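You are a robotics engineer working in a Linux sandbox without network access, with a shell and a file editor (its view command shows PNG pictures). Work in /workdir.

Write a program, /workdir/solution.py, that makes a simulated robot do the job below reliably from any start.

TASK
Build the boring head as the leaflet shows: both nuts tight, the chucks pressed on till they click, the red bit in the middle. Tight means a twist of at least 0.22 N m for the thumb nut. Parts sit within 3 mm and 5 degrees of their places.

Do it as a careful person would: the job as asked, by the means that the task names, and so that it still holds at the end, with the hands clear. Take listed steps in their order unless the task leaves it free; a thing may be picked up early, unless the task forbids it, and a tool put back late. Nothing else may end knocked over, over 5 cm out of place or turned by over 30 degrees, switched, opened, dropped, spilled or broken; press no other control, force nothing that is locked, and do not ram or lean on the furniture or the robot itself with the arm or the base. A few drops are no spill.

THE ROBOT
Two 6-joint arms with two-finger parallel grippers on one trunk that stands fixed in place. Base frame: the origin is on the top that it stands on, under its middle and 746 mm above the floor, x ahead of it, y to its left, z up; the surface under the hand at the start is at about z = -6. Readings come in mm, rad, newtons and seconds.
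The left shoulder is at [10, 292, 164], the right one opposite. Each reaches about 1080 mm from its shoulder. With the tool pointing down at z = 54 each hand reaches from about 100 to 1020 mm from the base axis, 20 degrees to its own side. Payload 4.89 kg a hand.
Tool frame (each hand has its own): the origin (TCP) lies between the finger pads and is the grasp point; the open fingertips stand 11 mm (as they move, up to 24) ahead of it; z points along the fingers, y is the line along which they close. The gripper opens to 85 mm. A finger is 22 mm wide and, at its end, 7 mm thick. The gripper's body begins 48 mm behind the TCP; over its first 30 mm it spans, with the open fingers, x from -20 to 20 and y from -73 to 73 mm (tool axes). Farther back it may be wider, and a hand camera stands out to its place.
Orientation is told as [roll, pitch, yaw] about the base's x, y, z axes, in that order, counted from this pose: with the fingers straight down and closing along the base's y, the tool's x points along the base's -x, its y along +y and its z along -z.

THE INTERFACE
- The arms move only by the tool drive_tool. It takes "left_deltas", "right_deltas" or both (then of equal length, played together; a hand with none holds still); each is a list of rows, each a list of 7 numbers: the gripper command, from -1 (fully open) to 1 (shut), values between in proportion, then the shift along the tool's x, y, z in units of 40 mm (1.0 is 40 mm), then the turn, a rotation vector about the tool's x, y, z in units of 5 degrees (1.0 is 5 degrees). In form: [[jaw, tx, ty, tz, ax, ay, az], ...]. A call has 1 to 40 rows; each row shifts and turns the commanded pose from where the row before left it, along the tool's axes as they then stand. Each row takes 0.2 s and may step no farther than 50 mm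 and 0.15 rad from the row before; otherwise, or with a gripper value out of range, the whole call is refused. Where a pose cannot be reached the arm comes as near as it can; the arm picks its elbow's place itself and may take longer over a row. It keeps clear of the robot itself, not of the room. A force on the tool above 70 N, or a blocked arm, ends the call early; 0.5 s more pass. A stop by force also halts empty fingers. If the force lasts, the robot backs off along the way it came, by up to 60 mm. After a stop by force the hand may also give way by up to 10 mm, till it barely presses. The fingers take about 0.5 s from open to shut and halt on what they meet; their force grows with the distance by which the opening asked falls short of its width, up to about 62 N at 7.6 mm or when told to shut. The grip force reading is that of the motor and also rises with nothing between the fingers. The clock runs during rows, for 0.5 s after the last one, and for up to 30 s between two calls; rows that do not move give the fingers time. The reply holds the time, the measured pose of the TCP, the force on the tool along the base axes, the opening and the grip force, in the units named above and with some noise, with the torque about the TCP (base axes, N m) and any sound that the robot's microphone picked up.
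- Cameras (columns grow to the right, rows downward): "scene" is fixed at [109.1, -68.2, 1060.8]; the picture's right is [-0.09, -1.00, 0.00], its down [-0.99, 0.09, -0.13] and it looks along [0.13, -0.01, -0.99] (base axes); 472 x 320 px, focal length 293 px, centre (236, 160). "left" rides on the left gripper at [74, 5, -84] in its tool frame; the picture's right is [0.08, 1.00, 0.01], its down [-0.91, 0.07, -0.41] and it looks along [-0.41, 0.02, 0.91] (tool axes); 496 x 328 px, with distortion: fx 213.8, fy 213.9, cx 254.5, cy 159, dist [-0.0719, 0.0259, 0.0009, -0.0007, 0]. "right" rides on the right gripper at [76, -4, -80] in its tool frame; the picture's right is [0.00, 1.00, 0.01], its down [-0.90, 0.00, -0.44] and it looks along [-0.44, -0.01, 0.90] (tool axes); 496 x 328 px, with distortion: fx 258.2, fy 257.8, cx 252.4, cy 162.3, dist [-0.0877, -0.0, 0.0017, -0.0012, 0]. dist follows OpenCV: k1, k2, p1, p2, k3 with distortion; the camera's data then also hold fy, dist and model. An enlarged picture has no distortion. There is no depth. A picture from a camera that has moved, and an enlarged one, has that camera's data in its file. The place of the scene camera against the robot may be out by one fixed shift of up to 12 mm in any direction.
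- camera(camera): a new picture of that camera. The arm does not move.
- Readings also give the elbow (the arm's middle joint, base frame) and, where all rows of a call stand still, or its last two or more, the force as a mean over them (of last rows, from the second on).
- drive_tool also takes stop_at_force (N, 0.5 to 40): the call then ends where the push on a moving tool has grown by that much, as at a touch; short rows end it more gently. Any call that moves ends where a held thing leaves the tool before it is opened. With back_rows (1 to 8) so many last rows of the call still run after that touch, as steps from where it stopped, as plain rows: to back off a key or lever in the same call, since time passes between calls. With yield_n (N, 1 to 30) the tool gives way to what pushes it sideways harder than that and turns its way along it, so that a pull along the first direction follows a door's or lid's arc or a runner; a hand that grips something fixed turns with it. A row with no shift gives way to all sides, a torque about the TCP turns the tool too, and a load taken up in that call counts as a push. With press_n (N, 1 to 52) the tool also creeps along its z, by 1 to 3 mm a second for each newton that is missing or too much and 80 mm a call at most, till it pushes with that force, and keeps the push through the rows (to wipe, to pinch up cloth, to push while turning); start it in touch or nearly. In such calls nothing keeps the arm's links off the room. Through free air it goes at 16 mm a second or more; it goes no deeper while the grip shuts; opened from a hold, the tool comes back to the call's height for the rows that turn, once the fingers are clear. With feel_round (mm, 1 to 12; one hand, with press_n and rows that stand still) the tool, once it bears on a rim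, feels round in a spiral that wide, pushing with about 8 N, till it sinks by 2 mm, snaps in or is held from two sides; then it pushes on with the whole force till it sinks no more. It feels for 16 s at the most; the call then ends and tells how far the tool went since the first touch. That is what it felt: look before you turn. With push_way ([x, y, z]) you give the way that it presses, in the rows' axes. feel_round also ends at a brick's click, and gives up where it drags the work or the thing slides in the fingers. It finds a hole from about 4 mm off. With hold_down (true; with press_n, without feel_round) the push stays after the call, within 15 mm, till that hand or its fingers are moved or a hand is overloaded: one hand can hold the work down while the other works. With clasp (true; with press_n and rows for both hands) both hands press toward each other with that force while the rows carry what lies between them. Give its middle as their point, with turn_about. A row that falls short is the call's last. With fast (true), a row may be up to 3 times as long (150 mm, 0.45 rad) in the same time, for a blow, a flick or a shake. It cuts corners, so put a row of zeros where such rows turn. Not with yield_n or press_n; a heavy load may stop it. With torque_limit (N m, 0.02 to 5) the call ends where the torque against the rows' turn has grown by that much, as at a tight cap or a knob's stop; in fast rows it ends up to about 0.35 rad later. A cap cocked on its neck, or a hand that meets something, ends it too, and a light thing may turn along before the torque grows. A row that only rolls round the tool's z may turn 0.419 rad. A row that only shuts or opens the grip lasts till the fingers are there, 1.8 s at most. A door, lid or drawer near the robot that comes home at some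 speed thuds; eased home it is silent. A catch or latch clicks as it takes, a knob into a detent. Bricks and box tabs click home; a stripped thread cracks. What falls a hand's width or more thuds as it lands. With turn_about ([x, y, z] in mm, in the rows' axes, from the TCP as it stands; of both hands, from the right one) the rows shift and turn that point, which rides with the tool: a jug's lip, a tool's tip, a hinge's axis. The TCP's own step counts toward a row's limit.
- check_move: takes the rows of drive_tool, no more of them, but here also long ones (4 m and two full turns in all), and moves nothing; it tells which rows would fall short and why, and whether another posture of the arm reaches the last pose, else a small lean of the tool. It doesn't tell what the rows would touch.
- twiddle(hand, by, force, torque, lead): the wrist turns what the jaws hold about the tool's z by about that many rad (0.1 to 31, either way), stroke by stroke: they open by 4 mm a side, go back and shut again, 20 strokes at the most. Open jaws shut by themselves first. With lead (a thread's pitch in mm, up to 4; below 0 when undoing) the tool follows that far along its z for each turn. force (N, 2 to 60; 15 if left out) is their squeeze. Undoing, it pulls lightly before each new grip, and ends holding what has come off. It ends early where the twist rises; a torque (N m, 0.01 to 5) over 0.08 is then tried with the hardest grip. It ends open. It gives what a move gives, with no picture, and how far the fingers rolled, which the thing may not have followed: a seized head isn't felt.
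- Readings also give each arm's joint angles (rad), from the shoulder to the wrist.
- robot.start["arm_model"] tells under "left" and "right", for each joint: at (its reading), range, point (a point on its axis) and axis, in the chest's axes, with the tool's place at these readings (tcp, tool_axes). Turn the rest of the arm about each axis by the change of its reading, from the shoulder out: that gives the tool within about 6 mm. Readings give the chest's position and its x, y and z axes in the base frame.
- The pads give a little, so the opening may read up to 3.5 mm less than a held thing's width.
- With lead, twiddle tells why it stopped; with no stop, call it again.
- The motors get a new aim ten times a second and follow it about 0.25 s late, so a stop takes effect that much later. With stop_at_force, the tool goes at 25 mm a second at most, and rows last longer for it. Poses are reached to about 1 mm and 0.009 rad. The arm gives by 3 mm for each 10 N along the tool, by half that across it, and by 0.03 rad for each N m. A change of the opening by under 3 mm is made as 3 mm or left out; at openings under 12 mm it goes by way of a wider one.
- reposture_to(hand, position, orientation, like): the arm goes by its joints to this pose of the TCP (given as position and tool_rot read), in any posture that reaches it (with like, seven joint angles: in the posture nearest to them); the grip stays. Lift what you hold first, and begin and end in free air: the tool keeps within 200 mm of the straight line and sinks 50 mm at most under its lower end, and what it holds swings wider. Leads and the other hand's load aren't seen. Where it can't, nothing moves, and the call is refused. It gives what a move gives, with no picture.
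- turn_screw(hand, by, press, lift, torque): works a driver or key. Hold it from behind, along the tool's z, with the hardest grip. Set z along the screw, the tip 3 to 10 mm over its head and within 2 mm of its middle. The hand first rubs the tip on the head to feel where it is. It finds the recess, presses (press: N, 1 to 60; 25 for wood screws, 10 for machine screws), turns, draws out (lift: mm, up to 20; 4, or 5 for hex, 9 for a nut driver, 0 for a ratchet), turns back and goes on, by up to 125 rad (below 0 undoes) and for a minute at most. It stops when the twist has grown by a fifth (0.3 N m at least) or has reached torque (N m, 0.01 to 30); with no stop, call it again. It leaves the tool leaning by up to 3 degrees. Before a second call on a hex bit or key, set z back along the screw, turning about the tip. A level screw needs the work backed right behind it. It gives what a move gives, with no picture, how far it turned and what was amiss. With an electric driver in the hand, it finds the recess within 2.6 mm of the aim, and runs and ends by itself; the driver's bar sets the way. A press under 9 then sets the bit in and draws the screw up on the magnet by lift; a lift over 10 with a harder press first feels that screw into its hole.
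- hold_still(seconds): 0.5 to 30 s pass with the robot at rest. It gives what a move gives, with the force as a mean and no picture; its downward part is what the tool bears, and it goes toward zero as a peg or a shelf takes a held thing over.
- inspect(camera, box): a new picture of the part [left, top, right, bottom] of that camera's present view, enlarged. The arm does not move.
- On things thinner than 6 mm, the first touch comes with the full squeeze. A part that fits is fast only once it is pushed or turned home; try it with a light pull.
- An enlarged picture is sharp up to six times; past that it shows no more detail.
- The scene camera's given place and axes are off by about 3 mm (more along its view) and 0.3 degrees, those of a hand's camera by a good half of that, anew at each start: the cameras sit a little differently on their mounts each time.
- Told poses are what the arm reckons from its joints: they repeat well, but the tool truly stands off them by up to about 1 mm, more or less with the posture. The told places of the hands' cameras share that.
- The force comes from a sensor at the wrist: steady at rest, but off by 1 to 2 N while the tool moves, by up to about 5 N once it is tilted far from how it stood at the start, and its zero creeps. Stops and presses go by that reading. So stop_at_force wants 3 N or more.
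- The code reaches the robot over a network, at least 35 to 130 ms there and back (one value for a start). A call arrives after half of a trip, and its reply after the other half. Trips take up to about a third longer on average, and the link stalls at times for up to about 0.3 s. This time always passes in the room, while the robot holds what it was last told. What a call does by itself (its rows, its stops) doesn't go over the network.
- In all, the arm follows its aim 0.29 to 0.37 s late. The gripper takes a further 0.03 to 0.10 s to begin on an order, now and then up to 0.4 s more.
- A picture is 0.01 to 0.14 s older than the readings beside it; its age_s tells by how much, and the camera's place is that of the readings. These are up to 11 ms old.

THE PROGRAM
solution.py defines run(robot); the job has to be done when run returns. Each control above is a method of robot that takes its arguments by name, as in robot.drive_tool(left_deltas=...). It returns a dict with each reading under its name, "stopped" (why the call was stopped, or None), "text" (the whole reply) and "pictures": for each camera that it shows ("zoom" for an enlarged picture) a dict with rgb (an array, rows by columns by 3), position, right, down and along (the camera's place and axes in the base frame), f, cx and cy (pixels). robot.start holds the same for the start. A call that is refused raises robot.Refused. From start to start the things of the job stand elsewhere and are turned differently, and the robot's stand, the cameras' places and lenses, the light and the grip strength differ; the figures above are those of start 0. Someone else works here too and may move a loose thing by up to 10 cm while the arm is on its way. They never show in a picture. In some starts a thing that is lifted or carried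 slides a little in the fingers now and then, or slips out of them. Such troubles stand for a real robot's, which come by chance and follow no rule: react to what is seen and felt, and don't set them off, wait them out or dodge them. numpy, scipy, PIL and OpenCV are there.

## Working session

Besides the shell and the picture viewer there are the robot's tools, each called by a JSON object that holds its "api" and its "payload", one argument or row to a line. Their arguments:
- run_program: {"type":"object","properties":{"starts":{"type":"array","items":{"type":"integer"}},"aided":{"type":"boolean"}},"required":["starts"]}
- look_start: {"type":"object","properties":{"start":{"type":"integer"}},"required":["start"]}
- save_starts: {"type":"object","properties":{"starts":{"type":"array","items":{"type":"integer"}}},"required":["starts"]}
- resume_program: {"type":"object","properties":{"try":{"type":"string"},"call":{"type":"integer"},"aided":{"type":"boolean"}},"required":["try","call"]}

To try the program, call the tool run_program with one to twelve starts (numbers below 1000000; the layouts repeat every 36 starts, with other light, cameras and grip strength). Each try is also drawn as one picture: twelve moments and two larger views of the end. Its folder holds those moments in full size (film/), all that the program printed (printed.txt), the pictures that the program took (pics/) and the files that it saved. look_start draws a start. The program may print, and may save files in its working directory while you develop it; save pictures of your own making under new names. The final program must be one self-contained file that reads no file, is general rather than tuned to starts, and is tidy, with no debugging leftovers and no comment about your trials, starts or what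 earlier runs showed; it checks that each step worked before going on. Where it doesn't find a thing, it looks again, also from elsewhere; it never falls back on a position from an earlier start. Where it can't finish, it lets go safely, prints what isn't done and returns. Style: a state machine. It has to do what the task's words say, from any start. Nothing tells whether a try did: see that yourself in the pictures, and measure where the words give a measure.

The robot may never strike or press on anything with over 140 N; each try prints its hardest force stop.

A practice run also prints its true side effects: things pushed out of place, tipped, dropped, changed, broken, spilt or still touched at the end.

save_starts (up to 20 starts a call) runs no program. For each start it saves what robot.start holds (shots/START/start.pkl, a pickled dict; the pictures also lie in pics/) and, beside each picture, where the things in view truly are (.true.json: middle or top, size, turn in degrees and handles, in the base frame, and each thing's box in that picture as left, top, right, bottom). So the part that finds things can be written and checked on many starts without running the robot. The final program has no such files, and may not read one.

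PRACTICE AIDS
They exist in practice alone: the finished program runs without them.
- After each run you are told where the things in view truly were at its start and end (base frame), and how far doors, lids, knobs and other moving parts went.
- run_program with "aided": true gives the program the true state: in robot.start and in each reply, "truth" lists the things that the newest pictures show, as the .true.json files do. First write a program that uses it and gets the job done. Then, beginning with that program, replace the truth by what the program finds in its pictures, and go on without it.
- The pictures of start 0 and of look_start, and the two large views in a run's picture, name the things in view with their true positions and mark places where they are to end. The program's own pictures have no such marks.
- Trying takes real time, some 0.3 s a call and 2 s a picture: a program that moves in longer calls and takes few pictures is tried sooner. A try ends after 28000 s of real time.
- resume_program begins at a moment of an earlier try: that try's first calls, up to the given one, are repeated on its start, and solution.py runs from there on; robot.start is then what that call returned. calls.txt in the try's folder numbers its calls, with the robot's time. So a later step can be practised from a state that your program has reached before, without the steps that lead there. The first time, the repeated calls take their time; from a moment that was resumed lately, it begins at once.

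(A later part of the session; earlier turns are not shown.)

```bash
cd /workdir && cat src/20_models.py src/22_tables.py src/25_robot.py src/90_dev.py
```

```text
# ---------------------------------------------------------------- the things of the job

SPINDLES_AT, STUDS_AT = (-40, 0, 40), (-88, 88)
BITS_AT, RIBS_AT = (-90, -50, -10), (40, 85)


class Kind:
    """A sort of thing at its nominal size, with its foot at the origin and its axis along z.

    paint is the colour that it shows at the mark's points and as far as spread around them,
    when it is seen at a slant to its axis that lies between the two slants.
    rests are the tilts at which it can lie, the handiest first.
    period is the turn about its axis after which it looks the same, 0 for a round thing.
    """

    def __init__(self, name, solids, paint, mark, spread, rests=(0,), period=0.0, slants=(0, 90)):
        self.name, self.solids, self.paint, self.spread, self.period = name, tuple(solids), paint, spread, period
        self.mark, self.rests, self.slants = np.array(mark, float), np.array(rests) * DEG, np.array(slants) * DEG
        self.large = solids[0].form == "box"


def bit_kind(name, paint):
    solids = [tube(10, 0, 24), tube(10, 24, 30), tube(7.4, 30, 62), tube(7.8, 62, 66), tube(2, 66, 70)]
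    return Kind(name, solids, paint, [Z * z for z in range(28, 56, 4)], 6, (91,), slants=(12, 90))


def wood_kind(name, details):
    mark = list(product(range(-96, 97, 16), (-15, 15), [20]))
    return Kind(name, [box(220, 60, 0, 20)] + details, "wood", mark, 16, period=np.pi)


HOUSING = Kind("housing",
               [box(260, 90, 0, 6), box(200, 56, 6, 30)] + [tube(26.8, 30, x=x) for x in SPINDLES_AT]
               + [tube(8, 30, 79, x) for x in STUDS_AT] + [tube(6, 80, x=x) for x in STUDS_AT],
               "dark", [(x, y, 6) for x in range(-120, 121, 12) for y in range(-36, 37, 12) if abs(x) > 100 or abs(y) > 28],
               9, period=np.pi)
COVER = Kind("cover",
             [box(200, 56, 0, 30)] + [tube(d, 30, x=x) for x in SPINDLES_AT for d in (10.9, 16.6)]
             + [tube(8.7, 30, x=x) for x in STUDS_AT],
             "yellow", np.vstack([circle(6.9, 30) + X * x for x in SPINDLES_AT]), 4, period=np.pi)
RACK = wood_kind("rack", [box(6, 40, 20, 27, x) for x in RIBS_AT] + [tube(10.6, 20, x=x) for x in BITS_AT])
BOARD = wood_kind("board", [])
LEAFLET = Kind("leaflet",
               [box(300, 420, -1, 0, -150), box(63.4, 183, 0, None, -45.5, 99.5), box(39.5, 141, 0, None, -45.5, 99.5)]
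               + [tube(14.5, 0, None, -45.5, 99.5 + 0.705 * y) for y in SPINDLES_AT],
               "dark", list(product((-20, -45, -71), range(20, 181, 20), [0])), 16, (60,), 2 * np.pi)
BEARING = Kind("bearing", [tube(26, 0, 12)] + [tube(d, z) for d in (10.4, 13.8, 22.4) for z in (0, 12)],
               "red", circle(9, 12), 4, (0, 90), slants=(0, 70))
SPINDLE = Kind("spindle",
               [tube(10, 2.5, 10.8), tube(14.4, 10.8, 13), Solid("gear", 22.1, 22.1, 13, 22.4), tube(10, 22.4, 60),
                tube(7.4, 0), tube(7.4, 63)],
               "yellow", circle(16, 18), 5, (0, 37, 113), TOOTH)
MOUNTED = Kind("spindle in its bearing", BEARING.solids[:1] + SPINDLE.solids[2:], "yellow", SPINDLE.mark, 5, (0, 55, 113), TOOTH)
BEARING_WALL = Kind("bearing's wall", BEARING.solids[:1], "edgy", circle(13), 0)
GEARED = SPINDLE, MOUNTED
WASHER = Kind("washer", [tube(21.5, 0.2, 3.8), tube(8.9, 0), tube(8.9, 4)], "edgy", circle(11, 4), 7, (0, 20, 37))
NUT = Kind("nut", [tube(16, 0, 6), tube(29.3, 6, 16), tube(8.7, 0), tube(8.7, 16)],
           "dark", circle(9, 12), 6, (0, 90, 180))
CHUCK = Kind("chuck", [tube(21, 0, 14), tube(18, 14, 46), tube(10.4, 0), tube(10.4, 46)],
             "dark", circle(5, 7), 4, (0, 93, 180), slants=(40, 90))
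BITS = RED_BIT, BLACK_BIT = bit_kind("red bit", "red"), bit_kind("black bit", "dark")


def stable(kind, tilt):
    """Whether a part stays at that tilt on the bare table."""
    upright = tilt < 10 * DEG
    return not upright if kind in BITS else upright or kind is not WASHER


class Thing(Body):
    """A thing of some kind where it is believed to be; score tells how well the pictures bore that out."""

    def __init__(self, kind, pose, scale):
        super().__init__(pose, kind.solids, scale)
        self.kind, self.score, self.troubles, self.laid_at = kind, 0.0, 0, []

    def at(self, pose):
        return Thing(self.kind, pose, self.scale)

    def resting(self, point):
        """Turned as it is, with its mark over the point and its lowest edge at the point's height."""
        shift = point - self.out(self.kind.mark.mean(0))
        shift[2] = point[2] - min(self.out(s.creases()[:, :3])[:, 2].min() for s in self.solids)
        return self.at(self.pose.shifted(shift))


class Grip(NamedTuple):
    """A way to hold a part, in its nominal measures.

    The fingers point at its axis at a height, leant from it by so many degrees, and end beyond it.
    They may stand aside along the tool's x, be rolled about its z, and feel on for what lies under the part.
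    """
    width: float
    height: float
    lean: float = 0
    beyond: float = 0
    cost: float = 0
    aside: float = 0
    roll: float = 0
    feel: float = 0


SPINDLE_GRIPS = [Grip(10, 30), Grip(10, 44, cost=2), Grip(10, 38, 15, 4, 3), Grip(10, 42, 30, 6, 5), Grip(10, 45, 45, 6, 7),
                 Grip(10, 48, 55, 5, 8), Grip(10, 44, 75, 2, 9), Grip(10, 43, 98, 4, 10), Grip(44, 18, 113, 7, 12)]
BIT_GRIPS = [Grip(7.6, 38), Grip(7.6, 42, 20, 4, 4), Grip(7.6, 44, 45, -6.3, 8, feel=2),
             Grip(10, 26, 90, 3.4, 10, feel=2), Grip(10, 2, 90, 3.4, 11, feel=2), Grip(7.6, 66, 90, 2.4, 12, feel=2)]
GRIPS = {
    BEARING: [Grip(26, 5), Grip(26, 7.6, cost=3), Grip(26, 4.5, 15, cost=5), Grip(26, 13.9, 30, 8, 7),
              Grip(26, 13.4, 45, 5.7, 9), Grip(26, 8, 55, 3, 10, aside=5), Grip(26, 6, 90, 7, 10), Grip(12, 6, 90, 4, 12, roll=90)],
    SPINDLE: SPINDLE_GRIPS,
    MOUNTED: SPINDLE_GRIPS,
    COVER: [Grip(56, 8), Grip(56, 8, cost=3, aside=20), Grip(56, 22, cost=4), Grip(56, 12, 20, cost=5)],
    WASHER: [Grip(22, 1.1, feel=2), Grip(22, 1.1, cost=3, aside=6, feel=2),
             Grip(22, 4, 15, 2, 6, aside=7, feel=3), Grip(22, 4.5, 25, 2, 10, aside=7, feel=3),
             *(Grip(22, 3.8, lean, 2, lean / 3, aside=9, feel=3) for lean in (35, 45, 55))],
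    NUT: [Grip(29.3, 6), Grip(29.3, 9.5, cost=3), Grip(29.3, 7, 15, cost=4), Grip(29.3, 8, 30, cost=6),
          Grip(29.3, 13, 45, 5, 8), Grip(29.3, 1.4, 135, 7.5, 8), Grip(29.3, 14, 55, 4, 10),
          Grip(29.3, 11, 90, 7, 10), Grip(29.3, 13.5, 180, cost=10), Grip(16, 8, 90, 4, 12, roll=90)],
    CHUCK: [Grip(18, 20), Grip(18, 24, 20, 2, 3), Grip(18, 24, 46, -0.5, 4), Grip(18, 36, 46, -0.5, 7),
            Grip(18, 30, 90, 7, 8), Grip(18, 28, 65, 3, 9), Grip(21, 4, 90, 7, 9), Grip(18, 43, 90, 7, 9),
            Grip(18, 30, 90, 2.2, 10), Grip(18, 34, 115, 3, 10), Grip(21, 8, 115, 4, 10), Grip(18, 41, 65, 3, 10),
            Grip(18, 36, 135, -1, 11), Grip(21, 12, 135, 1, 11), Grip(21, -3, 90, 4, 11), Grip(18, 49, 90, 4, 11),
            Grip(46, 23, 90, 7, 12, roll=90), Grip(46, 23, 90, 7, 13, aside=6, roll=90),
            Grip(46, 23, 90, 1.5, 14, roll=90), Grip(46, 23, 90, 5, 15, aside=11, roll=90)],
    RED_BIT: BIT_GRIPS,
    BLACK_BIT: BIT_GRIPS,
}


class Seat(NamedTuple):
    """A part's place: x along the housing, and the nominal heights of its foot over the housing's foot.

    At entry it meets what it goes on, below caught it can only be on it, and at home it is seated.
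    A push fit has a face, that far over its foot, on which it is pressed home.
    """
    kind: Kind
    x: float
    entry: float
    caught: float
    home: float
    face: float = 0


SEATS = ([Seat(BEARING, x, 30, 28.6, 24, 12) for x in SPINDLES_AT]
         + [Seat(SPINDLE, x, 36, 33.6, 24.6, 23.6) for x in SPINDLES_AT[::-1]]
         + [Seat(COVER, 0, 87.6, 35, 30)]
         + [Seat(WASHER, x, 80, 64, 60) for x in STUDS_AT]
         + [Seat(NUT, x, 80, 76, 64) for x in STUDS_AT]
         + [Seat(CHUCK, x, 87.6, 74, 65.6, 46) for x in SPINDLES_AT]
         + [Seat(RED_BIT if x == 0 else BLACK_BIT, x, 111.6, 98, 91.6) for x in SPINDLES_AT])
MOUNTED_SEAT = Seat(MOUNTED, 0, 30.6, 29.2, 24.6, 23.6)
BLOCK_TOP, RACK_HOLE_FLOOR = 30.0, 4.5
THREAD_PITCH, NUT_TORQUE, FIRM_PUSH = 1.25, 0.32, 52


# ---------------------------------------------------------------- the robot's shape

UPPER_ARM, FOREARM, WRIST_ASIDE, WRIST_LINK, TOOL_LENGTH = 425.0, 392.0, 133.9, 100.0, 242.0
JOINT_LOW = np.array([-2.85, -1.55, 0.25, -1.05, 0.3, -2.95])
JOINT_HIGH = np.array([2.85, 1.85, 2.74, 4.65, 2.8, 2.95])
WIDE_OPEN = 85.0
TRUNK = [Body(Pose(), [tube(114, -12, 20), tube(100, 20, 80), box(180, 66, 76, 130, -21, -5)]),
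         Body(Pose([10, 0, 120], turn(Y, -20 * DEG)), [box(60, 44, 0, 700)]),
         *(Body(Pose([60, y, 0]), [tube(150, -12, 20), tube(130, 20, 100), tube(124, 100, 240)]) for y in (-420, 420))]
FOOT_PLATES = [Body(Pose([60, y, 0]), [box(200, 200, -12, 0)]) for y in (-420, 420)]


def fingertip(opening):
    """How far the fingertips stand ahead of the TCP."""
    return float(np.interp(opening, [0, 10, 25, 40, 55, 70, 85], [23.8, 24, 23.8, 22.3, 19.9, 16, 10.7]))


def finger_solids(opening):
    """The fingers in the tool's frame: the four solids of their ends first, then links and palm."""
    tip, inner, outer = fingertip(opening), opening / 2, 63 + opening / 8.5
    pieces = [(22, inner, inner + 7, tip - 6, tip), (22, inner, inner + 13, tip - 38, tip - 6),
              (38, inner + 2, inner + 34, tip - 62, tip - 38), (40, inner + 2, outer, -85, tip - 62)]
    return [box(width, y1 - y0, z0, z1, 0, side * (y0 + y1) / 2)
            for width, y0, y1, z0, z1 in pieces for side in (-1, 1)] + [box(40, 80, -85, -48)]


def link_body(start, end, radius):
    return Body(Pose(start, swing(Z, end - start)), [tube(2 * radius, 0, round(norm(end - start)))])


class Linkage:
    """The kinematics of the arm on one side: 1 is left, -1 is right."""

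    def __init__(self, side):
        self.side, self.shoulder = side, np.array([60.0, 420.0 * side, 164.0])

    def plane(self, q1):
        """The level directions along the arm and toward the side on which its wrist sits."""
        c, s = np.cos(q1), np.sin(q1)
        return np.array([c, -self.side * s, 0]), np.array([-s, -self.side * c, 0])

    def chain(self, q):
        ahead, aside = self.plane(q[0])
        upper, fore, link = (ahead * np.sin(a) + Z * np.cos(a) for a in np.cumsum([q[1], q[2], np.pi / 2 - q[3]]))
        elbow = self.shoulder + UPPER_ARM * upper
        return aside, elbow, elbow + FOREARM * fore, link

    def tool_at(self, q):
        aside, _, wrist, link = self.chain(q)
        z = self.side * cross(link, aside) * np.sin(q[4]) + aside * np.cos(q[4])
        x = turn(z, -self.side * q[5]) @ -link
        return Pose(wrist + WRIST_ASIDE * aside + WRIST_LINK * link + TOOL_LENGTH * z, np.c_[x, cross(z, x), z])

    def links(self, q):
        """Start, end and radius of each link, from the shoulder out."""
        aside, elbow, wrist, link = self.chain(q)
        second = wrist + WRIST_ASIDE * aside
        return [(self.shoulder, self.shoulder + 212 * aside, 64), (self.shoulder + 138 * aside, elbow + 138 * aside, 58),
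                (elbow - 50 * aside, elbow + 212 * aside, 64), (elbow, wrist, 48),
                (wrist - 60 * aside, second, 42), (second - 60 * link, second + WRIST_LINK * link, 42)]

    def joints(self, pose, leeway=0.0):
        """The joint angles for a pose of the tool, or None where it is out of reach."""
        d = pose.p - TOOL_LENGTH * pose.z - self.shoulder
        if norm(d[:2]) < WRIST_ASIDE + 40:
            return None
        q1 = wrap(-self.side * heading(d) - np.arcsin(WRIST_ASIDE / norm(d[:2])))
        ahead, aside = self.plane(q1)
        link = self.side * unit(cross(aside, pose.z))
        out, up = (d - WRIST_LINK * link) @ ahead, (d - WRIST_LINK * link)[2]
        q3 = np.arccos(np.clip((out ** 2 + up ** 2 - UPPER_ARM ** 2 - FOREARM ** 2) / (2 * UPPER_ARM * FOREARM), -1, 1))
        q2 = np.arctan2(out, up) - np.arctan2(FOREARM * np.sin(q3), UPPER_ARM + FOREARM * np.cos(q3))
        q4 = q2 + q3 + np.arctan2(link[2], link @ ahead)
        q6 = -self.side * np.arctan2(link @ pose.R[:, 1], -link @ pose.R[:, 0])
        q = np.array([q1, q2, q3, q4, angle_between(pose.z, aside), q6])
        return q if np.all((JOINT_LOW - leeway < q) & (q < JOINT_HIGH + leeway)) else None




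# ================================================================ development harness
import pickle, time, traceback, sys, re
np.set_printoptions(precision=1, suppress=True, linewidth=220)
LIMIT = 3200
class _Rec:
    def __init__(s, robot):
        s.robot, s.Refused, s.start, s.log, s.t = robot, robot.Refused, robot.start, [], 0
        s.keep('start', {}, robot.start)
    def keep(s, name, k, r):
        r = dict(r)
        r['pictures'] = {n: dict(p, rgb=cv2.imencode('.png', p['rgb'])[1]) for n, p in r.get('pictures', {}).items() if name in ('camera', 'inspect')}
        s.log.append((name, k, r)); s.t = r.get('time_s', s.t)
    def __getattr__(s, name):
        def call(**k):
            if s.t > LIMIT or len(s.log) > 1800 or 'JOB' in globals() and (JOB.setbacks > 9 or JOB.steps > 200): raise SystemError('dev limit')
            r = getattr(s.robot, name)(**k); s.keep(name, k, r)
            h = 'left' if 'left_deltas' in k or k.get('hand') == 'left' else 'right'
            if name == 'check_move':
                if 'every row' not in r['text']: print('     x', len(k[h+'_deltas']), r['text'][:150].replace('\n', ' '))
            elif name in ('drive_tool', 'twiddle'):
                ex = [l for l in r['text'].split('\n') if not l.startswith(('left_', 'right_', 'chest', 'head pan', 'time_s', 'left joints', 'right joints', 'stopped', 'stops so far')) and l != r['stopped']]
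                o = ' '.join(f'{a[:5]}{b:.0f}' for a, b in k.items() if a in ('press_n', 'feel_round', 'stop_at_force'))
                st = re.sub(r'stopped in row \d+ \(\w+ hand\): |; the commanded pose.*', '', r['stopped'] or ''); st = 'TOUCH' if 'as much as was asked' in st else 'SANK' if 'it sank' in st else st[:110]
                if ex or o or st: print(f"  #{len(s.log)-1} {name[:2]} {o} p{np.array(r[h+'_position'])} F{np.array(r[h+'_ft_force']).round().astype(int)} o{r[h+'_opening']}", st, re.sub(r'the \w+ tool went since the first touch', '', str(ex or ''))[:200])
            return r
        return call
def _t(t): return f"{t.kind.name} {t.score:.2f} {t.middle} t{t.pose.tilt/DEG:.0f} y{t.pose.yaw/DEG:.0f}"
_N = {'ball bearing':BEARING,'geared spindle':SPINDLE,'thumb nut':NUT,'quick chuck':CHUCK,'gear cover':COVER,'thick washer':WASHER,'red dowel bit':RED_BIT,'black dowel bit':BLACK_BIT}
def _true(p):
    t = next((e[2].get('truth') for e in JOB.robot.log[::-1] if e[0] == 'drive_tool'), None) or []
    t = [x for x in (t['things'] if isinstance(t, dict) else t) if _N.get(x['name']) is p.kind]
    if not t: return ''
    x = min(t, key=lambda x: norm(x['centre'] - p.middle)); return f"TRUE{x['centre'] - p.middle} t{x['tilt']}"
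def _wrap(cls, name, before=None, after=None):
    f = getattr(cls, name)
    def g(self, *a, **k):
        b = before(self, *a) if before else None
        r = f(self, *a, **k)
        if after: after(self, r, b, *a)
        return r
    setattr(cls, name, g)
_SC = []
for _s in State:
    if _s is not State.END:
        _wrap(Job, _s.name.lower(), lambda j, n=_s.name: (_SC.append((len(j.robot.log)-1, n, len(j.scene.todo), [(t.kind.name, t.pose.p, t.pose.R, t.scale, t.score, t in j.scene.seated, t is j.part) for t in j.scene.things])), n != 'CHOOSE' and print(f"{j.robot.t:.0f}s #{len(j.robot.log)-1} >{n} {j.arm.name[0]} {j.part.kind.name if j.part else ''}")))
_wrap(Job, 'calibrate', None, lambda j, r, b: print('   mount', j.arm.mount * [1, 1, 1, 1000, 1000, 1000], 'offset', j.arm.offset, f's {j.scene.scale:.4f}', j.housing.pose.p))
_wrap(Scene, 'doubt', lambda s, p: print('DOUBT: ', _t(p)))
_wrap(Job, 'touch', None, lambda j, r, b, p, *a: print(f'   touch {r:+.2f}'))
_wrap(Scene, 'find_small', lambda s, *v: list(s.things), lambda s, r, b, v, n, *a: print('   found', '; '.join(_t(t) for t in s.things if t not in b or n == 10 and t.kind.large), 'LACKS', [k.name for k in GRIPS if s.lacks(k)]))
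_wrap(Scene, 'confirm', lambda s, p, v: p.middle, lambda s, r, b, p, v: print('   confirm', _t(p), 'moved', p.middle - b, _true(p)))
_wrap(Space, 'plans', lambda *a: time.process_time(), lambda s, r, b, *a: print(f'   plans {len(r)} {time.process_time()-b:.1f}s', *[f'{p.cost:.1f} {tuple(p.grip)[:4]} o{p.opening:.0f} {p.direct}' for p in r[:1]]))
_wrap(Job, 'pick', lambda j: print(f'   PLAN {j.plan.cost:.0f} {tuple(j.plan.grip)[:4]} o{j.plan.opening:.0f} lean{angle_between(j.plan.tool.z, -Z)/DEG:.0f} skew{norm(rotvec((j.plan.tool*j.plan.load.hold).R@j.part.pose.R.T))/DEG:.0f}'))
_wrap(Job, 'insert', None, lambda j, r, b: r is State.FASTEN and print('   foot-home', j.part.kind.name, j.part.pose.p - j.on_seat(j.seat.home)))
_wrap(Job, 'check', None, lambda j, r, b: print('   checked', _true(j.part)))
_fit = fit
def fit(thing, *a, **k):
    p = thing.pose.p; r = _fit(thing, *a, **k)
    if sys._getframe(1).f_code.co_name in ('check', 'calibrate', 'find_bearing_on'): print('   fit', sys._getframe(1).f_code.co_name, _t(r), 'moved', r.pose.p - p)
    return r
def run(robot):
    rec = _Rec(robot); t0 = time.time()
    try:
        global JOB; JOB = Job(rec); JOB.run()
    except Exception:
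        traceback.print_exc(file=sys.stdout)
    print(f'END sim {rec.t:.0f}s real {time.time()-t0:.0f}s cpu {time.process_time():.0f}s')
    pickle.dump(rec.log, open('log.pkl', 'wb')); pickle.dump(_SC, open('scenes.pkl', 'wb')); print('\n' * 3000)
```

```bash
cd /workdir && cat src/30_vision.py src/35_scene.py
```

```text
# ---------------------------------------------------------------- seeing

FAINT_EDGE = 0.2
MOUNT_SLACK = (2.0, 2.0, 0.5, 0.004, 0.004, 0.004)


def slack(shift=(8, 8, 1), twist=(0, 0, 10), scale=0.0):
    """How far a fit may be expected to shift (mm), turn (degrees) and scale a thing."""
    return np.r_[shift, np.array(twist) * DEG, scale]


def sample(image, pixels, mode=cv2.INTER_LINEAR):
    """The image's values at a two-dimensional array of pixels."""
    return cv2.remap(image, np.clip(pixels, -9, 9999).astype(np.float32), None, mode)


def camera_pose(picture):
    return Pose(picture["position"], np.c_[picture["right"], picture["down"], picture["along"]])


class View:
    """An enlarged picture of a hand camera; blockers are the robot's parts as they then stood."""

    def __init__(self, picture, arm, blockers):
        self.arm, self.tool_axes, self.blockers = arm, arm.pose.R, blockers
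        self.told = camera_pose(picture)
        self.f, self.centre = picture["f"], np.array([picture["cx"], picture["cy"]]) - 0.5
        self.rgb = np.asarray(picture["rgb"], np.uint8)
        self.size = np.array(self.rgb.shape[1::-1])

    @property
    def camera(self):
        shift, twist = self.arm.mount.reshape(2, 3) @ self.tool_axes.T
        return Pose(self.told.p + shift + self.arm.offset, turn(twist) @ self.told.R)

    def project(self, points):
        local = self.camera.into(points)
        return local[..., :2] / np.maximum(local[..., 2:], 1) * self.f + self.centre

    def pixels_per_mm(self, point):
        return self.f / max(self.camera.into(point)[2], 30)

    def shows(self, points, bodies=()):
        """Which points lie in the picture with nothing known before them."""
        pixels, eye = self.project(points), self.camera.p
        shown = np.all((pixels > 2) & (pixels < self.size - 3), axis=1)
        for body, grow in [(b, -0.25) for b in bodies] + [(b, 0.7) for b in self.blockers]:
            if shown.any():
                shown[shown] = ~body.hides(points[shown], eye, grow)
        return shown

    @lru_cache(24)
    def edge_map(self, coarseness):
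        """Per pixel, the contrast's direction as a doubled angle, and its strength."""
        blur = 0.8 * 1.5 ** coarseness
        image = cv2.GaussianBlur(np.sqrt(self.rgb.astype(np.float32) + 10), (0, 0), blur)
        gy, gx = np.gradient(image * float(np.hypot(blur, 1)), axis=(0, 1))
        xx, xy, yy = (m @ np.ones(3, np.float32) for m in (gx * gx, gx * gy, gy * gy))
        return np.dstack([xx - yy, 2 * xy, xx + yy])

    @lru_cache(32)
    def paint_map(self, paint):
        """Per pixel, how well its colour, taken against that of the light table top, suits the paint."""
        if paint == "edgy":
            return ramp(np.sqrt(self.edge_map(0)[..., 2]), FAINT_EDGE, 3 * FAINT_EDGE)
        tone = np.log(cv2.GaussianBlur(self.rgb.astype(np.float32) + 10, (0, 0), 0.8))
        some = tone[::4, ::4].reshape(-1, 3)
        r, g, b = np.moveaxis(tone - np.median(some[some.min(1) >= np.percentile(some.min(1), 70)], axis=0), 2, 0)
        red, yellow = r - g, g - b
        return {"red": ramp(red - 0.6 * np.maximum(yellow, 0), 0.06, 0.3),
                "yellow": ramp(yellow - np.maximum(red - 0.3, 0), 0.1, 0.6),
                "wood": ramp(red + yellow, 0.12, 0.35),
                "dark": ramp(-(r + g + b) / 3 - red - yellow, 0.2, 0.8)}[paint]

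    def outline(self, thing, others=()):
        """The points of a thing's edges that should show, and the edges' normals in the picture."""
        eye = thing.into(self.camera.p)
        rows = np.vstack([solid.outline(eye) for solid in thing.solids])
        rows = rows[np.abs((unit(rows[:, :3] - eye) * rows[:, 3:]).sum(1)) < 0.985]
        rows = rows[self.shows(thing.out(rows[:, :3]), [thing, *others])]
        points = thing.out(rows[:, :3])
        along = unit(self.project(thing.out(rows[:, :3] + 0.01 * rows[:, 3:])) - self.project(points))
        return points, np.c_[-along[:, 1], along[:, 0]]

    def contrast(self, pixels, normals, blur):
        """For a row of pixels per normal: the contrast along it, and how much that is like an edge."""
        coarseness = round(np.log(max(blur / 0.8, 1)) / np.log(1.5))
        a, b, whole = np.moveaxis(sample(self.edge_map(coarseness), pixels, cv2.INTER_CUBIC), -1, 0)
        nx, ny = normals.T[..., None]
        along = (nx * nx - ny * ny) * a + 2 * nx * ny * b
        return np.sqrt(np.maximum(along, 0)), np.clip(along / (np.abs(whole) + FAINT_EDGE ** 2), -1, 1)

    def edges_near(self, points, normals, reach):
        """Along each normal: how many pixels away edges lie, and how clear they are."""
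        step = max(0.5, reach / 16)
        ticks = np.arange(-17, 18) * step
        contrast, clear = self.contrast(self.project(points)[:, None] + ticks[:, None] * normals[:, None], normals, step)
        before, here, after = contrast[:, :-2], contrast[:, 1:-1], contrast[:, 2:]
        peak = (here > before) & (here >= after)
        offsets = ticks[1:-1] + peak * step * (before - after) / np.minimum(2 * (before - 2 * here + after), -1e-6)
        return offsets, peak * np.maximum(clear[:, 1:-1], 0)

    def leverage(self, thing, points, normals, axes):
        """How the edges move in the picture with the thing's pose and scale and with the camera's mount."""
        camera = self.camera
        local = camera.into(points)
        slope = np.c_[normals, -(normals * local[:, :2]).sum(1) / local[:, 2]] * (self.f / local[:, 2:]) @ camera.R.T
        lever = points - thing.middle
        return np.c_[slope @ axes, np.cross(lever, slope) @ axes, (slope * (points - thing.pose.p)).sum(1),
                     -slope @ self.tool_axes, np.cross(slope, points - camera.p) @ self.tool_axes]


def views_of(body, views):
    """The views in whose frame some of the body may lie."""
    return [v for v in views if np.all(np.abs(v.project(body.middle) - v.size / 2)
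                                       < v.size / 2 + 0.8 * body.radius * v.pixels_per_mm(body.middle))]


def fit(thing, views, freedom, reaches, others=(), axes=np.eye(3), arm=None):
    """Moves a thing till its edges lie on those of the pictures, looking as far as each reach in turn.

    With an arm given, the mount of that arm's camera is corrected as well.
    """
    freedom = np.r_[freedom, MOUNT_SLACK if arm else np.zeros(6)]
    moved, views = np.zeros(13), views_of(thing, views)
    for reach in reaches:
        terms = []
        for view in views:
            points, normals = view.outline(thing, others)
            if len(points):
                zoom, each = view.pixels_per_mm(thing.middle), np.ones(len(points))
                terms.append((view.leverage(thing, points, normals, axes) * freedom,
                              *view.edges_near(points, normals, reach * zoom), zoom * each))
        if not terms:
            break
        leverage, offsets, clear, zoom = (np.concatenate(column) for column in zip(*terms))
        step = np.zeros(13)
        for spread in np.geomspace(reach / 2, reach / 6, 10):
            miss = (offsets - (leverage @ step)[:, None]) / np.maximum(spread * zoom, 0.8)[:, None]
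            weights = clear * np.exp(-0.5 * miss ** 2)
            total = weights.sum(1) + 1e-9
            trust = total / (total + 0.3) / ((0.8 * zoom) ** 2 + 2)
            step = np.linalg.solve(leverage.T @ (leverage * trust[:, None]) + np.eye(13),
                                   leverage.T @ (trust * (weights * offsets).sum(1) / total) - moved)
        moved += step
        step *= freedom
        twist, middle = turn(axes @ step[3:6]), thing.middle
        thing.pose = Pose(middle + axes @ step[:3] + twist @ (thing.pose.p - middle), twist @ thing.pose.R)
        thing.scale *= 1 + step[6]
        if arm:
            arm.mount = arm.mount + step[7:]
    thing.score = likeness(thing, views, others)
    return thing


def views_of_paint(thing, views):
    """The views that look at the thing from a side on which it is painted."""
    least, most = thing.kind.slants
    return [v for v in views if np.cos(most) <= abs(unit(v.camera.p - thing.middle) @ thing.pose.z) <= np.cos(least)]


def painted(thing, views, others=()):
    """How well the pictures show the thing's paint at its mark, from 0 to 1; middling where none of them can."""
    mark, views = thing.out(thing.kind.mark), views_of_paint(thing, views)
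    values = [value for v in views
              for value in sample(v.paint_map(thing.kind.paint), v.project(mark)[None])[0][v.shows(mark, others)]]
    return float(np.mean(values)) if values else 0.0 if views else 0.36


def balance(normals, weights):
    """The weight of some edges, which counts in full only if they run in all directions alike."""
    return 2 * np.sqrt(abs(np.linalg.det(normals.T * weights @ normals)))


def likeness(thing, views, others=()):
    """The share of a thing's edges that the pictures show in place, lowered where its colour is missing."""
    found, expected, count = 0.0, 1e-6, 0
    for view in views:
        points, normals = view.outline(thing, others)
        if len(points):
            offsets, clear = view.edges_near(points, normals, 0)
            tolerance = np.hypot(0.45 * view.pixels_per_mm(thing.middle), 1.0)
            found += balance(normals, (clear * np.exp(-0.5 * (offsets / tolerance) ** 2)).max(1))
            expected += balance(normals, 1)
            count += len(points)
    enough = max(count + 10, 0.2 * sum(len(solid.creases()) for solid in thing.solids))
    return found / expected * count / enough * (0.5 + 0.5 * ramp(painted(thing, views, others), 0.05, 0.4))


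def best_first(things):
    return sorted(things, key=lambda thing: -thing.score)


def sweep(things, views, reach):
    """Shifts each of some guesses at one place over the table to where its edges suit the pictures best."""
    ticks = np.linspace(-reach, reach, 15)
    shifts = np.array(list(product(ticks, ticks, [0])))
    for thing in things:
        edges, paint, count = np.zeros(len(shifts)), np.zeros(len(shifts)), 15
        mark = thing.out(thing.kind.mark)
        for view in views:
            points, normals = (rows[::2] for rows in view.outline(thing))
            if len(points):
                moves = view.project(mark.mean(0) + shifts) - view.project(mark.mean(0))
                blur = reach / 14 * view.pixels_per_mm(mark[0])
                edges += view.contrast(view.project(points)[:, None] + moves, normals, blur)[1].sum(0)
                paint += sample(view.paint_map(thing.kind.paint), view.project(mark)[:, None] + moves).mean(0) * len(points)
                count += len(points)
        scores = (edges + 0.3 * paint) / count
        thing.pose, thing.score = thing.pose.shifted(shifts[scores.argmax()]), scores.max()
    return best_first(things)


class Chart:
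    """The views laid out over the table top and over the large things that stand on it."""

    CELL = 3.0
    GRID = np.stack(np.meshgrid(np.arange(-120, 720, CELL), np.arange(-780, 690, CELL), [0.0]), -1)[:, :, 0]

    def __init__(self, views, scene):
        self.views, self.points = views, self.GRID.copy()
        flat = self.points.reshape(-1, 3)
        flat[:, 2] = scene.ground(flat)
        self.shown = [v.shows(flat + 12 * Z, scene.large).reshape(scene.top.shape) & scene.top for v in views]

    def paint(self, paint, height=0.0):
        total = np.zeros(self.points.shape[:2], np.float32)
        for view, shown in zip(self.views, self.shown):
            total += sample(view.paint_map(paint), view.project(self.points + height * Z)) * shown
        return total / np.maximum(sum(self.shown), 1)

    def patches(self, kind, scale):
        """Places and headings at which the kind's paint stands out, the clearest first."""
        mark = scale * kind.mark @ attitude(0, kind.rests[0]).T
        paint, height = self.paint(kind.paint, mark[:, 2].mean()), mark[:, 2].mean()
        mark = (mark - mark.mean(0))[:, :2] / self.CELL
        size = int(norm(mark, axis=1).max() + kind.spread / self.CELL + 5)
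        cells = np.stack(np.meshgrid(*2 * [np.arange(-size, size + 1)]), -1)
        best, turned = np.zeros((2, *paint.shape))
        for yaw in np.arange(0, 180, 4 if kind.large else 45) * DEG:
            beyond = norm((cells @ turn(Z, yaw)[:2, :2])[:, :, None] - mark, axis=3).min(2) - kind.spread / self.CELL
            inside, around = ramp(beyond, 0.5, -0.5), ramp(beyond, 0, 1) * ramp(beyond, 4, 3)
            response = cv2.filter2D(paint, -1, inside / inside.sum() - around / around.sum())
            best, turned = np.maximum(best, response), np.where(response > best, yaw, turned)
        while best.max() > 0.05:
            row, column = np.unravel_index(best.argmax(), best.shape)
            yield self.points[row, column] + height * Z, turned[row, column]
            cv2.circle(best, (int(column), int(row)), min(size - 3, 12), 0, -1)


# ---------------------------------------------------------------- what is where

FAINT, LIKELY, PROMISING, SURE = 0.28, 0.4, 0.47, 0.54

# The room around the housing, which is bolted to the middle of the bench; x points away from the robot.
WORK_AREA = box(760, 1230, -50, 50, 20)
SIDE_WALL = box(3000, 200, -700, 1500, 0, -720)
LEAFLET_ROOM, UNKNOWN_ROOM = box(400, 900, 0, 290, 420), box(1200, 1400, 0, 290)


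class Scene:
    """All that is known of the table and the things on it, and the seats that are still to be filled."""

    def __init__(self):
        self.table, self.scale, self.todo = -6.0, 1.0, list(SEATS)
        self.things, self.seated, self.doubted = [], [], []
        self.place_bench(Pose([280, 90, 0]))

    def place_bench(self, pose):
        cells, shape = Chart.GRID.reshape(-1, 3), Chart.GRID.shape[:2]
        free = np.all([body.distance(cells) > 4 for body in TRUNK], axis=0)
        self.bench, self.top = pose, (free & (Body(pose, [WORK_AREA]).distance(cells) < 0)).reshape(shape)
        self.unseen = self.top.copy()

    @property
    def fixtures(self):
        """The wall, and the leaflet with its props or else all the room in which it may stand."""
        props = [Body(t.pose, [box(300, 420, -130, 2, -150)], t.scale) for t in self.of(LEAFLET)]
        doubt = Body(self.bench, [LEAFLET_ROOM if self.of(HOUSING) else UNKNOWN_ROOM])
        return [Body(self.bench, [SIDE_WALL])] + (props or [doubt])

    @property
    def large(self):
        return [t for t in self.things if t.kind.large]

    def of(self, kind):
        return [t for t in self.things if t.kind is kind]

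    def loose(self, *kinds):
        return [t for t in self.things if t.kind in kinds and t not in self.seated]

    def besides(self, thing):
        return [t for t in self.things if t is not thing]

    def ground(self, points):
        """The height of the level face on which a thing would lie at each point."""
        heights = np.full(len(points), self.table)
        for thing in self.large:
            local = thing.into(points)
            for solid in thing.filled:
                if solid.form == "box" and thing.pose.tilt < 0.1:
                    over = np.all(np.abs(local - solid.middle)[:, :2] < solid.half[:2], axis=1)
                    heights[over] = np.maximum(heights[over], thing.out(Z * solid.z1)[2])
        return heights

    def guesses(self, kind, point, yaw):
        """The ways in which a thing of the kind may lie with its mark near the point."""
        levels = np.unique(self.ground(point + np.vstack([circle(4), circle(9), circle(14)])))
        for level, tilt in product([self.table] if kind.large else levels, kind.rests):
            if kind.large:
                turns = [attitude(yaw + a + b, tilt) for a in np.arange(0, kind.period, np.pi) for b in (-0.06, 0, 0.06)]
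            else:
                yaws, spins = (np.arange(0, 360, 12) * DEG, [0, 0.5]) if tilt else ([0], [0, 0.25, 0.5, 0.75])
                turns = [attitude(a, tilt) @ turn(Z, b) for a in yaws for b in {spin * kind.period for spin in spins}]
            for axes, scale in product(turns, (0.94, 1, 1.06) if kind is LEAFLET else [self.scale]):
                yield Thing(kind, Pose(R=axes), scale).resting(np.r_[point[:2], level])

    def identify(self, kind, point, yaw, views, freedom):
        """The best reading, if any, of what lies near the point as a thing of the kind."""
        guesses = list(self.guesses(kind, point, yaw))
        views = views_of(guesses[0], views)
        if not kind.large:
            views = sorted(views, key=lambda v: -v.shows(point + circle(15), self.large).sum() * v.pixels_per_mm(point))[:3]
        reach, reaches = (24, (14, 8, 5, 3)) if kind.large else (10, (4, 3, 2))
        ranked = [t for t in sweep(guesses, views, reach) if self.is_credible(t, views)]
        firsts = list({round(t.pose.tilt, 1): t for t in ranked[::-1]}.values())
        readings = [fit(t, views, freedom, reaches, self.large) for t in dict.fromkeys(ranked[:3] + firsts)]
        return best_first(t for t in readings if self.is_credible(t, views))[:1]

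    def is_credible(self, thing, views):
        """A small thing must show its paint if it lies on its side, be propped if it leans and not be sunk into anything."""
        if thing.kind.large:
            return True
        if abs(thing.pose.z[2]) < 0.5 and not views_of_paint(thing, views):
            return False
        gaps = np.array([body.distance(thing.surface(5)) for body in TRUNK + self.large])
        return np.mean(gaps < -2.5, axis=1).max() < 0.12 and (stable(thing.kind, thing.pose.tilt) or gaps.min() < 4)

    def spot(self, kind, chart, tries, freedom=slack()):
        """Readings of the clearest patches of the kind's paint that no known thing accounts for."""
        known = [t for t in self.things if t.score > SURE and t.kind.large == kind.large]
        fresh = ((point, yaw) for point, yaw in chart.patches(kind, self.scale)
                 if not any(t.distance(point[None])[0] < 3 for t in known)
                 and (kind is not LEAFLET or Body(self.bench, [LEAFLET_ROOM]).distance(point[None])[0] < 0))
        return [thing for point, yaw in islice(fresh, tries) for thing in self.identify(kind, point, yaw, chart.views, freedom)]

    def bits_in(self, rack, views):
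        """Readings of a red and of a black bit in each of the rack's holes."""
        bits = [Thing(kind, Pose(rack.out([x, 0, RACK_HOLE_FLOOR])), self.scale) for x in BITS_AT for kind in BITS]
        return [fit(bit, views, slack((2, 2, 0.3)), (3, 2), self.large) for bit in bits]

    def admit(self, readings):
        """Takes up the readings that are likely, have not been found wanting and do not clash with better ones."""
        for thing in best_first(t for t in readings if t.score > LIKELY):
            if any(same(thing, t) for t in self.doubted):
                continue
            rivals = [t for t in self.things if clash(thing, t) and not (thing.kind in BITS and t.kind is RACK)]
            alike = best_first(t for t in self.of(thing.kind) if t not in rivals)
            rivals += alike[self.count(thing.kind) - 1:]
            if all(t.score < thing.score and t.kind.large <= thing.kind.large for t in rivals):
                self.things = [t for t in self.things if t not in rivals] + [thing]

    def doubt(self, part):
        """Keeps a part only for want of a better one, or not at all if it is unlikely."""
        part.score = min(part.score, SURE)
        self.doubted.append(part)
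        if part.score <= LIKELY:
            self.things = self.besides(part)

    def count(self, kind):
        """How many things of the kind there are in all."""
        if kind.large:
            return 2 - len(self.of(RACK)) if kind is BOARD else 1
        return sum(item.kind is kind for item in self.todo + self.seated)

    def lacks(self, kind):
        return sum(t.score > SURE for t in self.of(kind)) < self.count(kind)

    def find_housing(self, views):
        """Finds the housing, and by it the table's height and the size of all things."""
        readings = self.spot(HOUSING, Chart(views, self), 5, slack((8, 8, 4), scale=0.05))
        for reading, scale in product(best_first(readings)[:2], (0.93, 0.98, 1.02, 1.07)):
            self.admit([fit(Thing(HOUSING, reading.pose, scale), views, slack((8, 8, 4), scale=0.03), (5, 3, 2))])
        for housing in self.of(HOUSING):
            self.table, self.scale = housing.pose.p[2], housing.scale
            self.place_bench(Pose(housing.pose.p, attitude(wrap(housing.pose.yaw - np.pi / 2, np.pi))))

    def find_large(self, views):
        for kind, tries in ((LEAFLET, 4), (BOARD, 4), (COVER, 10)):
            if self.lacks(kind):
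                self.admit(self.spot(kind, Chart(views, self), tries, slack(scale=0.04 * (kind is LEAFLET))))

    def find_rack(self, views):
        """Takes that board for the rack, and that way round, at whose holes bits are seen."""
        def evidence(rack):
            return np.mean(sorted(bit.score for bit in self.bits_in(rack, views))[-3:])

        racks = [Thing(RACK, t.pose.spun(t.middle, angle), self.scale) for t in self.of(BOARD) for angle in (0, np.pi)]
        rack = max(racks, key=evidence, default=None)
        if rack and evidence(rack) > FAINT:
            rack.score = 1.0
            self.admit([rack])

    def find_small(self, views, tries, focus=True):
        """Looks for the parts that are missing; what the views show of the cells in focus counts as searched."""
        chart = Chart(views, self)
        seen = np.any(chart.shown, axis=0) & focus | ~self.top
        self.unseen &= cv2.erode(seen.astype(np.uint8), np.ones((9, 9))) == 0
        if self.lacks(RACK):
            self.find_rack(views)
        self.admit([bit for rack in self.of(RACK) for bit in self.bits_in(rack, views)])
        for kinds in (GEARED, [BEARING], [CHUCK, NUT], [WASHER], BITS):
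            self.admit([reading for kind in kinds if self.lacks(kind) for reading in self.spot(kind, chart, tries)])

    def find_bearing_on(self, spindle, views):
        """Where the views show a bearing on a spindle's journal, takes the two for one part with one seat."""
        others = self.besides(spindle)
        seen = fit(spindle.at(spindle.pose), views, slack((2, 2, 1)), (4, 3, 2), others)
        wall = fit(Thing(BEARING_WALL, seen.pose, self.scale), views, slack((0.5, 0.5, 1)), (3, 2), others + [seen])
        if seen.score > LIKELY and wall.score > LIKELY:
            mounted = Thing(MOUNTED, spindle.pose, self.scale)
            mounted.score, self.things = spindle.score, others + [mounted]
            last = [seat for seat in self.todo if seat.kind is BEARING][-1]
            self.todo = [MOUNTED_SEAT._replace(x=seat.x) if seat is last else seat
                         for seat in self.todo if (seat.kind, seat.x) != (SPINDLE, last.x)]

    def cells_near(self, point, radius):
        return self.top & (norm((Chart.GRID - point)[..., :2], axis=2) < radius)

    def blind_spot(self, near):
        """A point amid a part of the table that is still to be searched, near the given one; None if there is none."""
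        share = cv2.GaussianBlur(self.unseen.astype(np.float32), (0, 0), 20) * self.unseen
        costs = np.where(share > 0.08, norm(Chart.GRID - near, axis=2) - 250 * share, np.inf)
        return Chart.GRID.reshape(-1, 3)[costs.argmin()] if costs.min() < np.inf else None

    def confirm(self, part, views):
        """Measures a part and its neighbours in close views; it scores 0 unless the last view still shows it."""
        kind, others = part.kind, self.besides(part)
        readings = [fit(part.at(part.pose), views, slack((3, 3, len(views))), (4, 3, 2), others)]
        if not kind.large:
            readings += self.identify(kind, part.out(kind.mark.mean(0)), 0, views, slack())
        readings = [fit(t, views, slack((2, 2, 0.7)), (1.5,), others) for t in readings]
        best = max(readings, key=lambda t: t.score + 0.02 * (t.pose.tilt < DEG))
        if len(views) > 1:
            askew = fit(best.at(best.pose), views, slack((3, 3, 4), (8, 8, 8)), (4, 3, 2, 1.5), others)
            if askew.score > best.score + 0.04:
                best = askew
        part.score = best.score if likeness(best, views[-1:], others) > FAINT else 0.0
        if part.score <= LIKELY:
            return
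        sunk = self.table - best.surface(2)[:, 2].min()
        part.pose = best.pose.shifted(sunk * Z * (sunk > -1.5))
        for other in others:
            if other.kind not in (HOUSING, LEAFLET) and other not in self.seated and other.distance(part.surface(8)).min() < 25:
                seen = fit(other.at(other.pose), views, slack((1, 1, 0.3), (0, 0, 30 / other.radius)), (3, 2), self.besides(other))
                other.pose = seen.pose if seen.score > LIKELY else other.pose


def clash(a, b):
    """Whether two bodies would take up the same room."""
    apart, (small, big) = norm(a.middle - b.middle), sorted((a, b), key=lambda t: t.radius)
    if apart > a.radius + b.radius:
        return False
    return apart < 9 or np.mean(big.distance(small.surface(5)) < -2.5) > 0.12 or small.distance(big.surface(5)).min() < -5


def same(a, b):
    return a.kind is b.kind and norm(a.middle - b.middle) < 6 and angle_between(a.pose.z, b.pose.z) < 15 * DEG
```

```bash
cd /workdir && cat tools/replay.py tools/mkres.py tools/build.sh tools/exp.sh tools/sum.sh tools/sub.py; ls runs | tail -30
```

```text
exec(open('/workdir/tools/runlog.py').read())
_m=open('/workdir/tools/mock.py').read();exec(_m[_m.index('from scipy'):_m.index("if __name__")])
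KK={k.name:k for k in list(globals().values()) if isinstance(k,Kind)}
KK['stand']=BOARD
def job_at(r,call,state=None):
    """the Job as it stood at the last state entered at or before that call, on a mock robot"""
    S=pickle.load(open(r.d+'/scenes.pkl','rb'));c,n,todo,th=[e for e in S if e[0]<=call and state in(None,e[1])][-1]
    st=dict(r.start,pictures={'left':r.reply(1)['pictures']['left'],'right':r.reply(2)['pictures']['right']})
    rb=Mock(st);j=Job(rb);sc=j.scene;sc.table,sc.scale=r.table,r.scale;sc.todo=SEATS[len(SEATS)-todo:]
    for k,p,R,s,q,seated,me in th:
        t=Thing(KK[k],Pose(p,R),s);t.score=q;sc.things.append(t)
        if seated: sc.seated.append(t)
        if me: j.part=t
    sc.seated.sort(key=lambda t:([s.kind for s in SEATS].index(t.kind),j.housing.into(t.middle)[0]))
    sc.place_bench(Pose(j.housing.pose.p,attitude(wrap(j.housing.pose.yaw-np.pi/2,np.pi))))
    e=next(e[2] for e in r.log[c::-1] if 'left_position' in e[2])
    for a in j.arms:
        rb.P[a.name]=Pose(e[a.name+'_position'],tool_axes(*e[a.name+'_tool_rot'][::-1]));a.calibrated=True
    for a in j.arms:a.note(rb.reply())
    return j
def top(j,c,half=130,extra=(),k=2.5):
    g=np.arange(-half,half,1/k);P=np.stack(np.meshgrid(c[0]-g,c[1]-g,indexing='ij'),-1).reshape(-1,2);H=np.zeros(len(P))
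    for z in (2,5,9,15,22,28,45,70,100,160):
        for b in j.scene.things+j.scene.fixtures+TRUNK:
            H[b.distance(np.c_[P,np.full(len(P),j.scene.table+z)],1)<0]=z
    im=cv2.applyColorMap((np.sqrt(H/160)*255).astype(np.uint8).reshape(len(g),-1),cv2.COLORMAP_VIRIDIS)
    for pts,col in extra:
        for p in pts: cv2.circle(im,(int((c[1]-p[1]+half)*k),int((c[0]-p[0]+half)*k)),1,col,-1)
    return im
def crop(v,t,T,rad=45,size=300):
    im=cv2.copyMakeBorder(draw(v,T,k=4),900,900,900,900,0);c=(v.project(t.middle)*4).astype(int)+900;h=int(rad*v.pixels_per_mm(t.middle)*4)
    return cv2.resize(im[c[1]-h:c[1]+h,c[0]-h:c[0]+h],(size,size),interpolation=cv2.INTER_AREA)
def who(sp,tool,opening=85,load=None):
    B=sp.bodies;out=[]
    if sp.arm.joints(tool,.15) is None: return 'ik',sp.arm.joints(tool,9)
    g=sp.gaps(tool,opening,load,.15);i=int(g.argmin());M,R=sp.middles,sp.radii;w='self/table'
    for k,b in enumerate(B):
        sp.bodies=B[:k]+B[k+1:];sp.middles=np.delete(M,k,0);sp.radii=np.delete(R,k)
        if sp.gaps(tool,opening,load,.15)[i]>g[i]+.01: w=getattr(getattr(b,'kind',0),'name',f'body{k-len(B)}')
    sp.bodies,sp.middles,sp.radii=B,M,R
    return round(g[i]),w,(f'link{(i-len(g)+36)//9+2}' if i>=len(g)-36 else 'hand')
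def holding(name,call,side,width):
    r=Run(name);j=job_at(r,call,'INSERT');a=j.arm=j.arms[side];a.load=Load(j.part,a.pose.inv()*j.part.pose,width*r.scale);j.robot.o[a.name]=a.opening=a.asked=a.load.width;return r,j,a
def why(sp,goal,opening):
    start=sp.arm.pose;ends=[(e.p[:2],sp.room(e,opening)) for e in (start,goal)];print('start',start.p,sp.arm.q,'ends',[round(e[1],1) for e in ends],who(sp,start,opening,sp.arm.load),'goal q',sp.arm.joints(goal))
    least=lambda pose:min(CRUISE_GAP,*(gap+.1*norm(pose.p[:2]-xy)-3 for xy,gap in ends))
    for h in max(start.p[2],goal.p[2])+np.array([0,35,70,120,190,280]):
        ac=sp.swings([start,goal],h);P=through([start,*ac,goal],ROW_SHIFT,ROW_TWIST)
        bad=[(i,p.p.round(),who(sp,p,opening,sp.arm.load),round(least(p))) for i,p in enumerate(P) if sp.room(p,opening)<=least(p)]
        print('  h',round(h),len(ac),len(P),len(bad),bad[:2])
# mkres.py RUN CALL : writes exp/res.py, which carries the job on from that call with the scene as it then stood
exec(open('/workdir/tools/replay.py').read())
r=Run(sys.argv[1]);j=job_at(r,int(sys.argv[2]));sc=j.scene
d=dict(th=[(t.kind.name,t.pose.p.tolist(),t.pose.R.tolist(),float(t.scale),float(t.score),sc.seated.index(t) if t in sc.seated else -1) for t in sc.things],todo=len(sc.todo),table=float(sc.table),scale=sc.scale,arms=[(a.mount.tolist(),a.offset.tolist()) for a in r.arms.values()])
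open('/workdir/exp/res.py','w').write(f'''

_D = {d!r}
STOP_AT = {int(sys.argv[3]) if len(sys.argv)>3 else 0}
def _survey(j):
    KK = {{k.name: k for k in list(globals().values()) if isinstance(k, Kind)}}; sc = j.scene; S = []
    for k, p, R, s, q, i in _D['th']:
        t = Thing(KK[k], Pose(np.array(p), np.array(R)), s); t.score = q; sc.things.append(t)
        if i >= 0: S.append((i, t))
    sc.seated = [t for i, t in sorted(S)]; sc.table, sc.scale, sc.todo = _D['table'], _D['scale'], SEATS[len(SEATS) - _D['todo']:]
    sc.place_bench(Pose(j.housing.pose.p, attitude(wrap(j.housing.pose.yaw - np.pi / 2, np.pi)))); sc.unseen[:] = False; j.lost_at = j.housing.middle
    for a, (m, o) in zip(j.arms, _D['arms']):
        a.mount, a.offset, a.calibrated = np.array(m), np.array(o), True; a.pose = a.pose.shifted(a.offset)
    return State.CHOOSE
Job.survey = _survey
_choose = Job.choose
Job.choose = lambda j: State.FINISH if len(j.scene.todo) <= STOP_AT else _choose(j)
''')
cd /workdir; if [ "$1" = final ]; then cat src/[0-8]*.py > solution.py; else cat src/*.py > solution.py; fi; python3 -c "import solution" && wc -l solution.py
cd /workdir; cat src/*.py exp/$1.py > solution.py; python3 -c "import solution"
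cd /workdir; n=${1:-$(ls runs | tail -1 | cut -d_ -f1)}; date; for d in runs/${n}_*; do echo "== $d seated $(grep -c 'is seated' $d/printed.txt) doubts $(grep -c '^DOUBT' $d/printed.txt) searches $(grep -c '>SEARCH' $d/printed.txt) $(grep END $d/printed.txt)"; grep -E "^[A-Z_]+: |^[A-Za-z]*Error|passed its limit|crack|leant" $d/printed.txt | grep -vE "^DOUBT: .* 0\.[0-4]. \[" | cut -c1-150 | uniq -c | sed 's/^ *//'; done
def sub(f,*pairs):
    f='/workdir/src/'+f;s=open(f).read()
    for a,b in zip(pairs[::2],pairs[1::2]):
        if isinstance(a,tuple):
            i=s.index(a[0]);j=s.index(a[1],i+1) if a[1] else len(s);s=s[:i]+b+s[j:]
        else:
            assert s.count(a)==1,(s.count(a),a);s=s.replace(a,b)
    open(f,'w').write(s)
022_start40
022_start45
022_start48
022_start55
022_start7
023_start18
023_start37
023_start38
023_start39
023_start41
023_start42
023_start44
023_start46
023_start50
023_start51
023_start52
023_start54
024_start18
025_start20
025_start21
025_start22
025_start23
025_start24
025_start25
025_start26
025_start27
025_start28
025_start29
025_start30
025_start31
```

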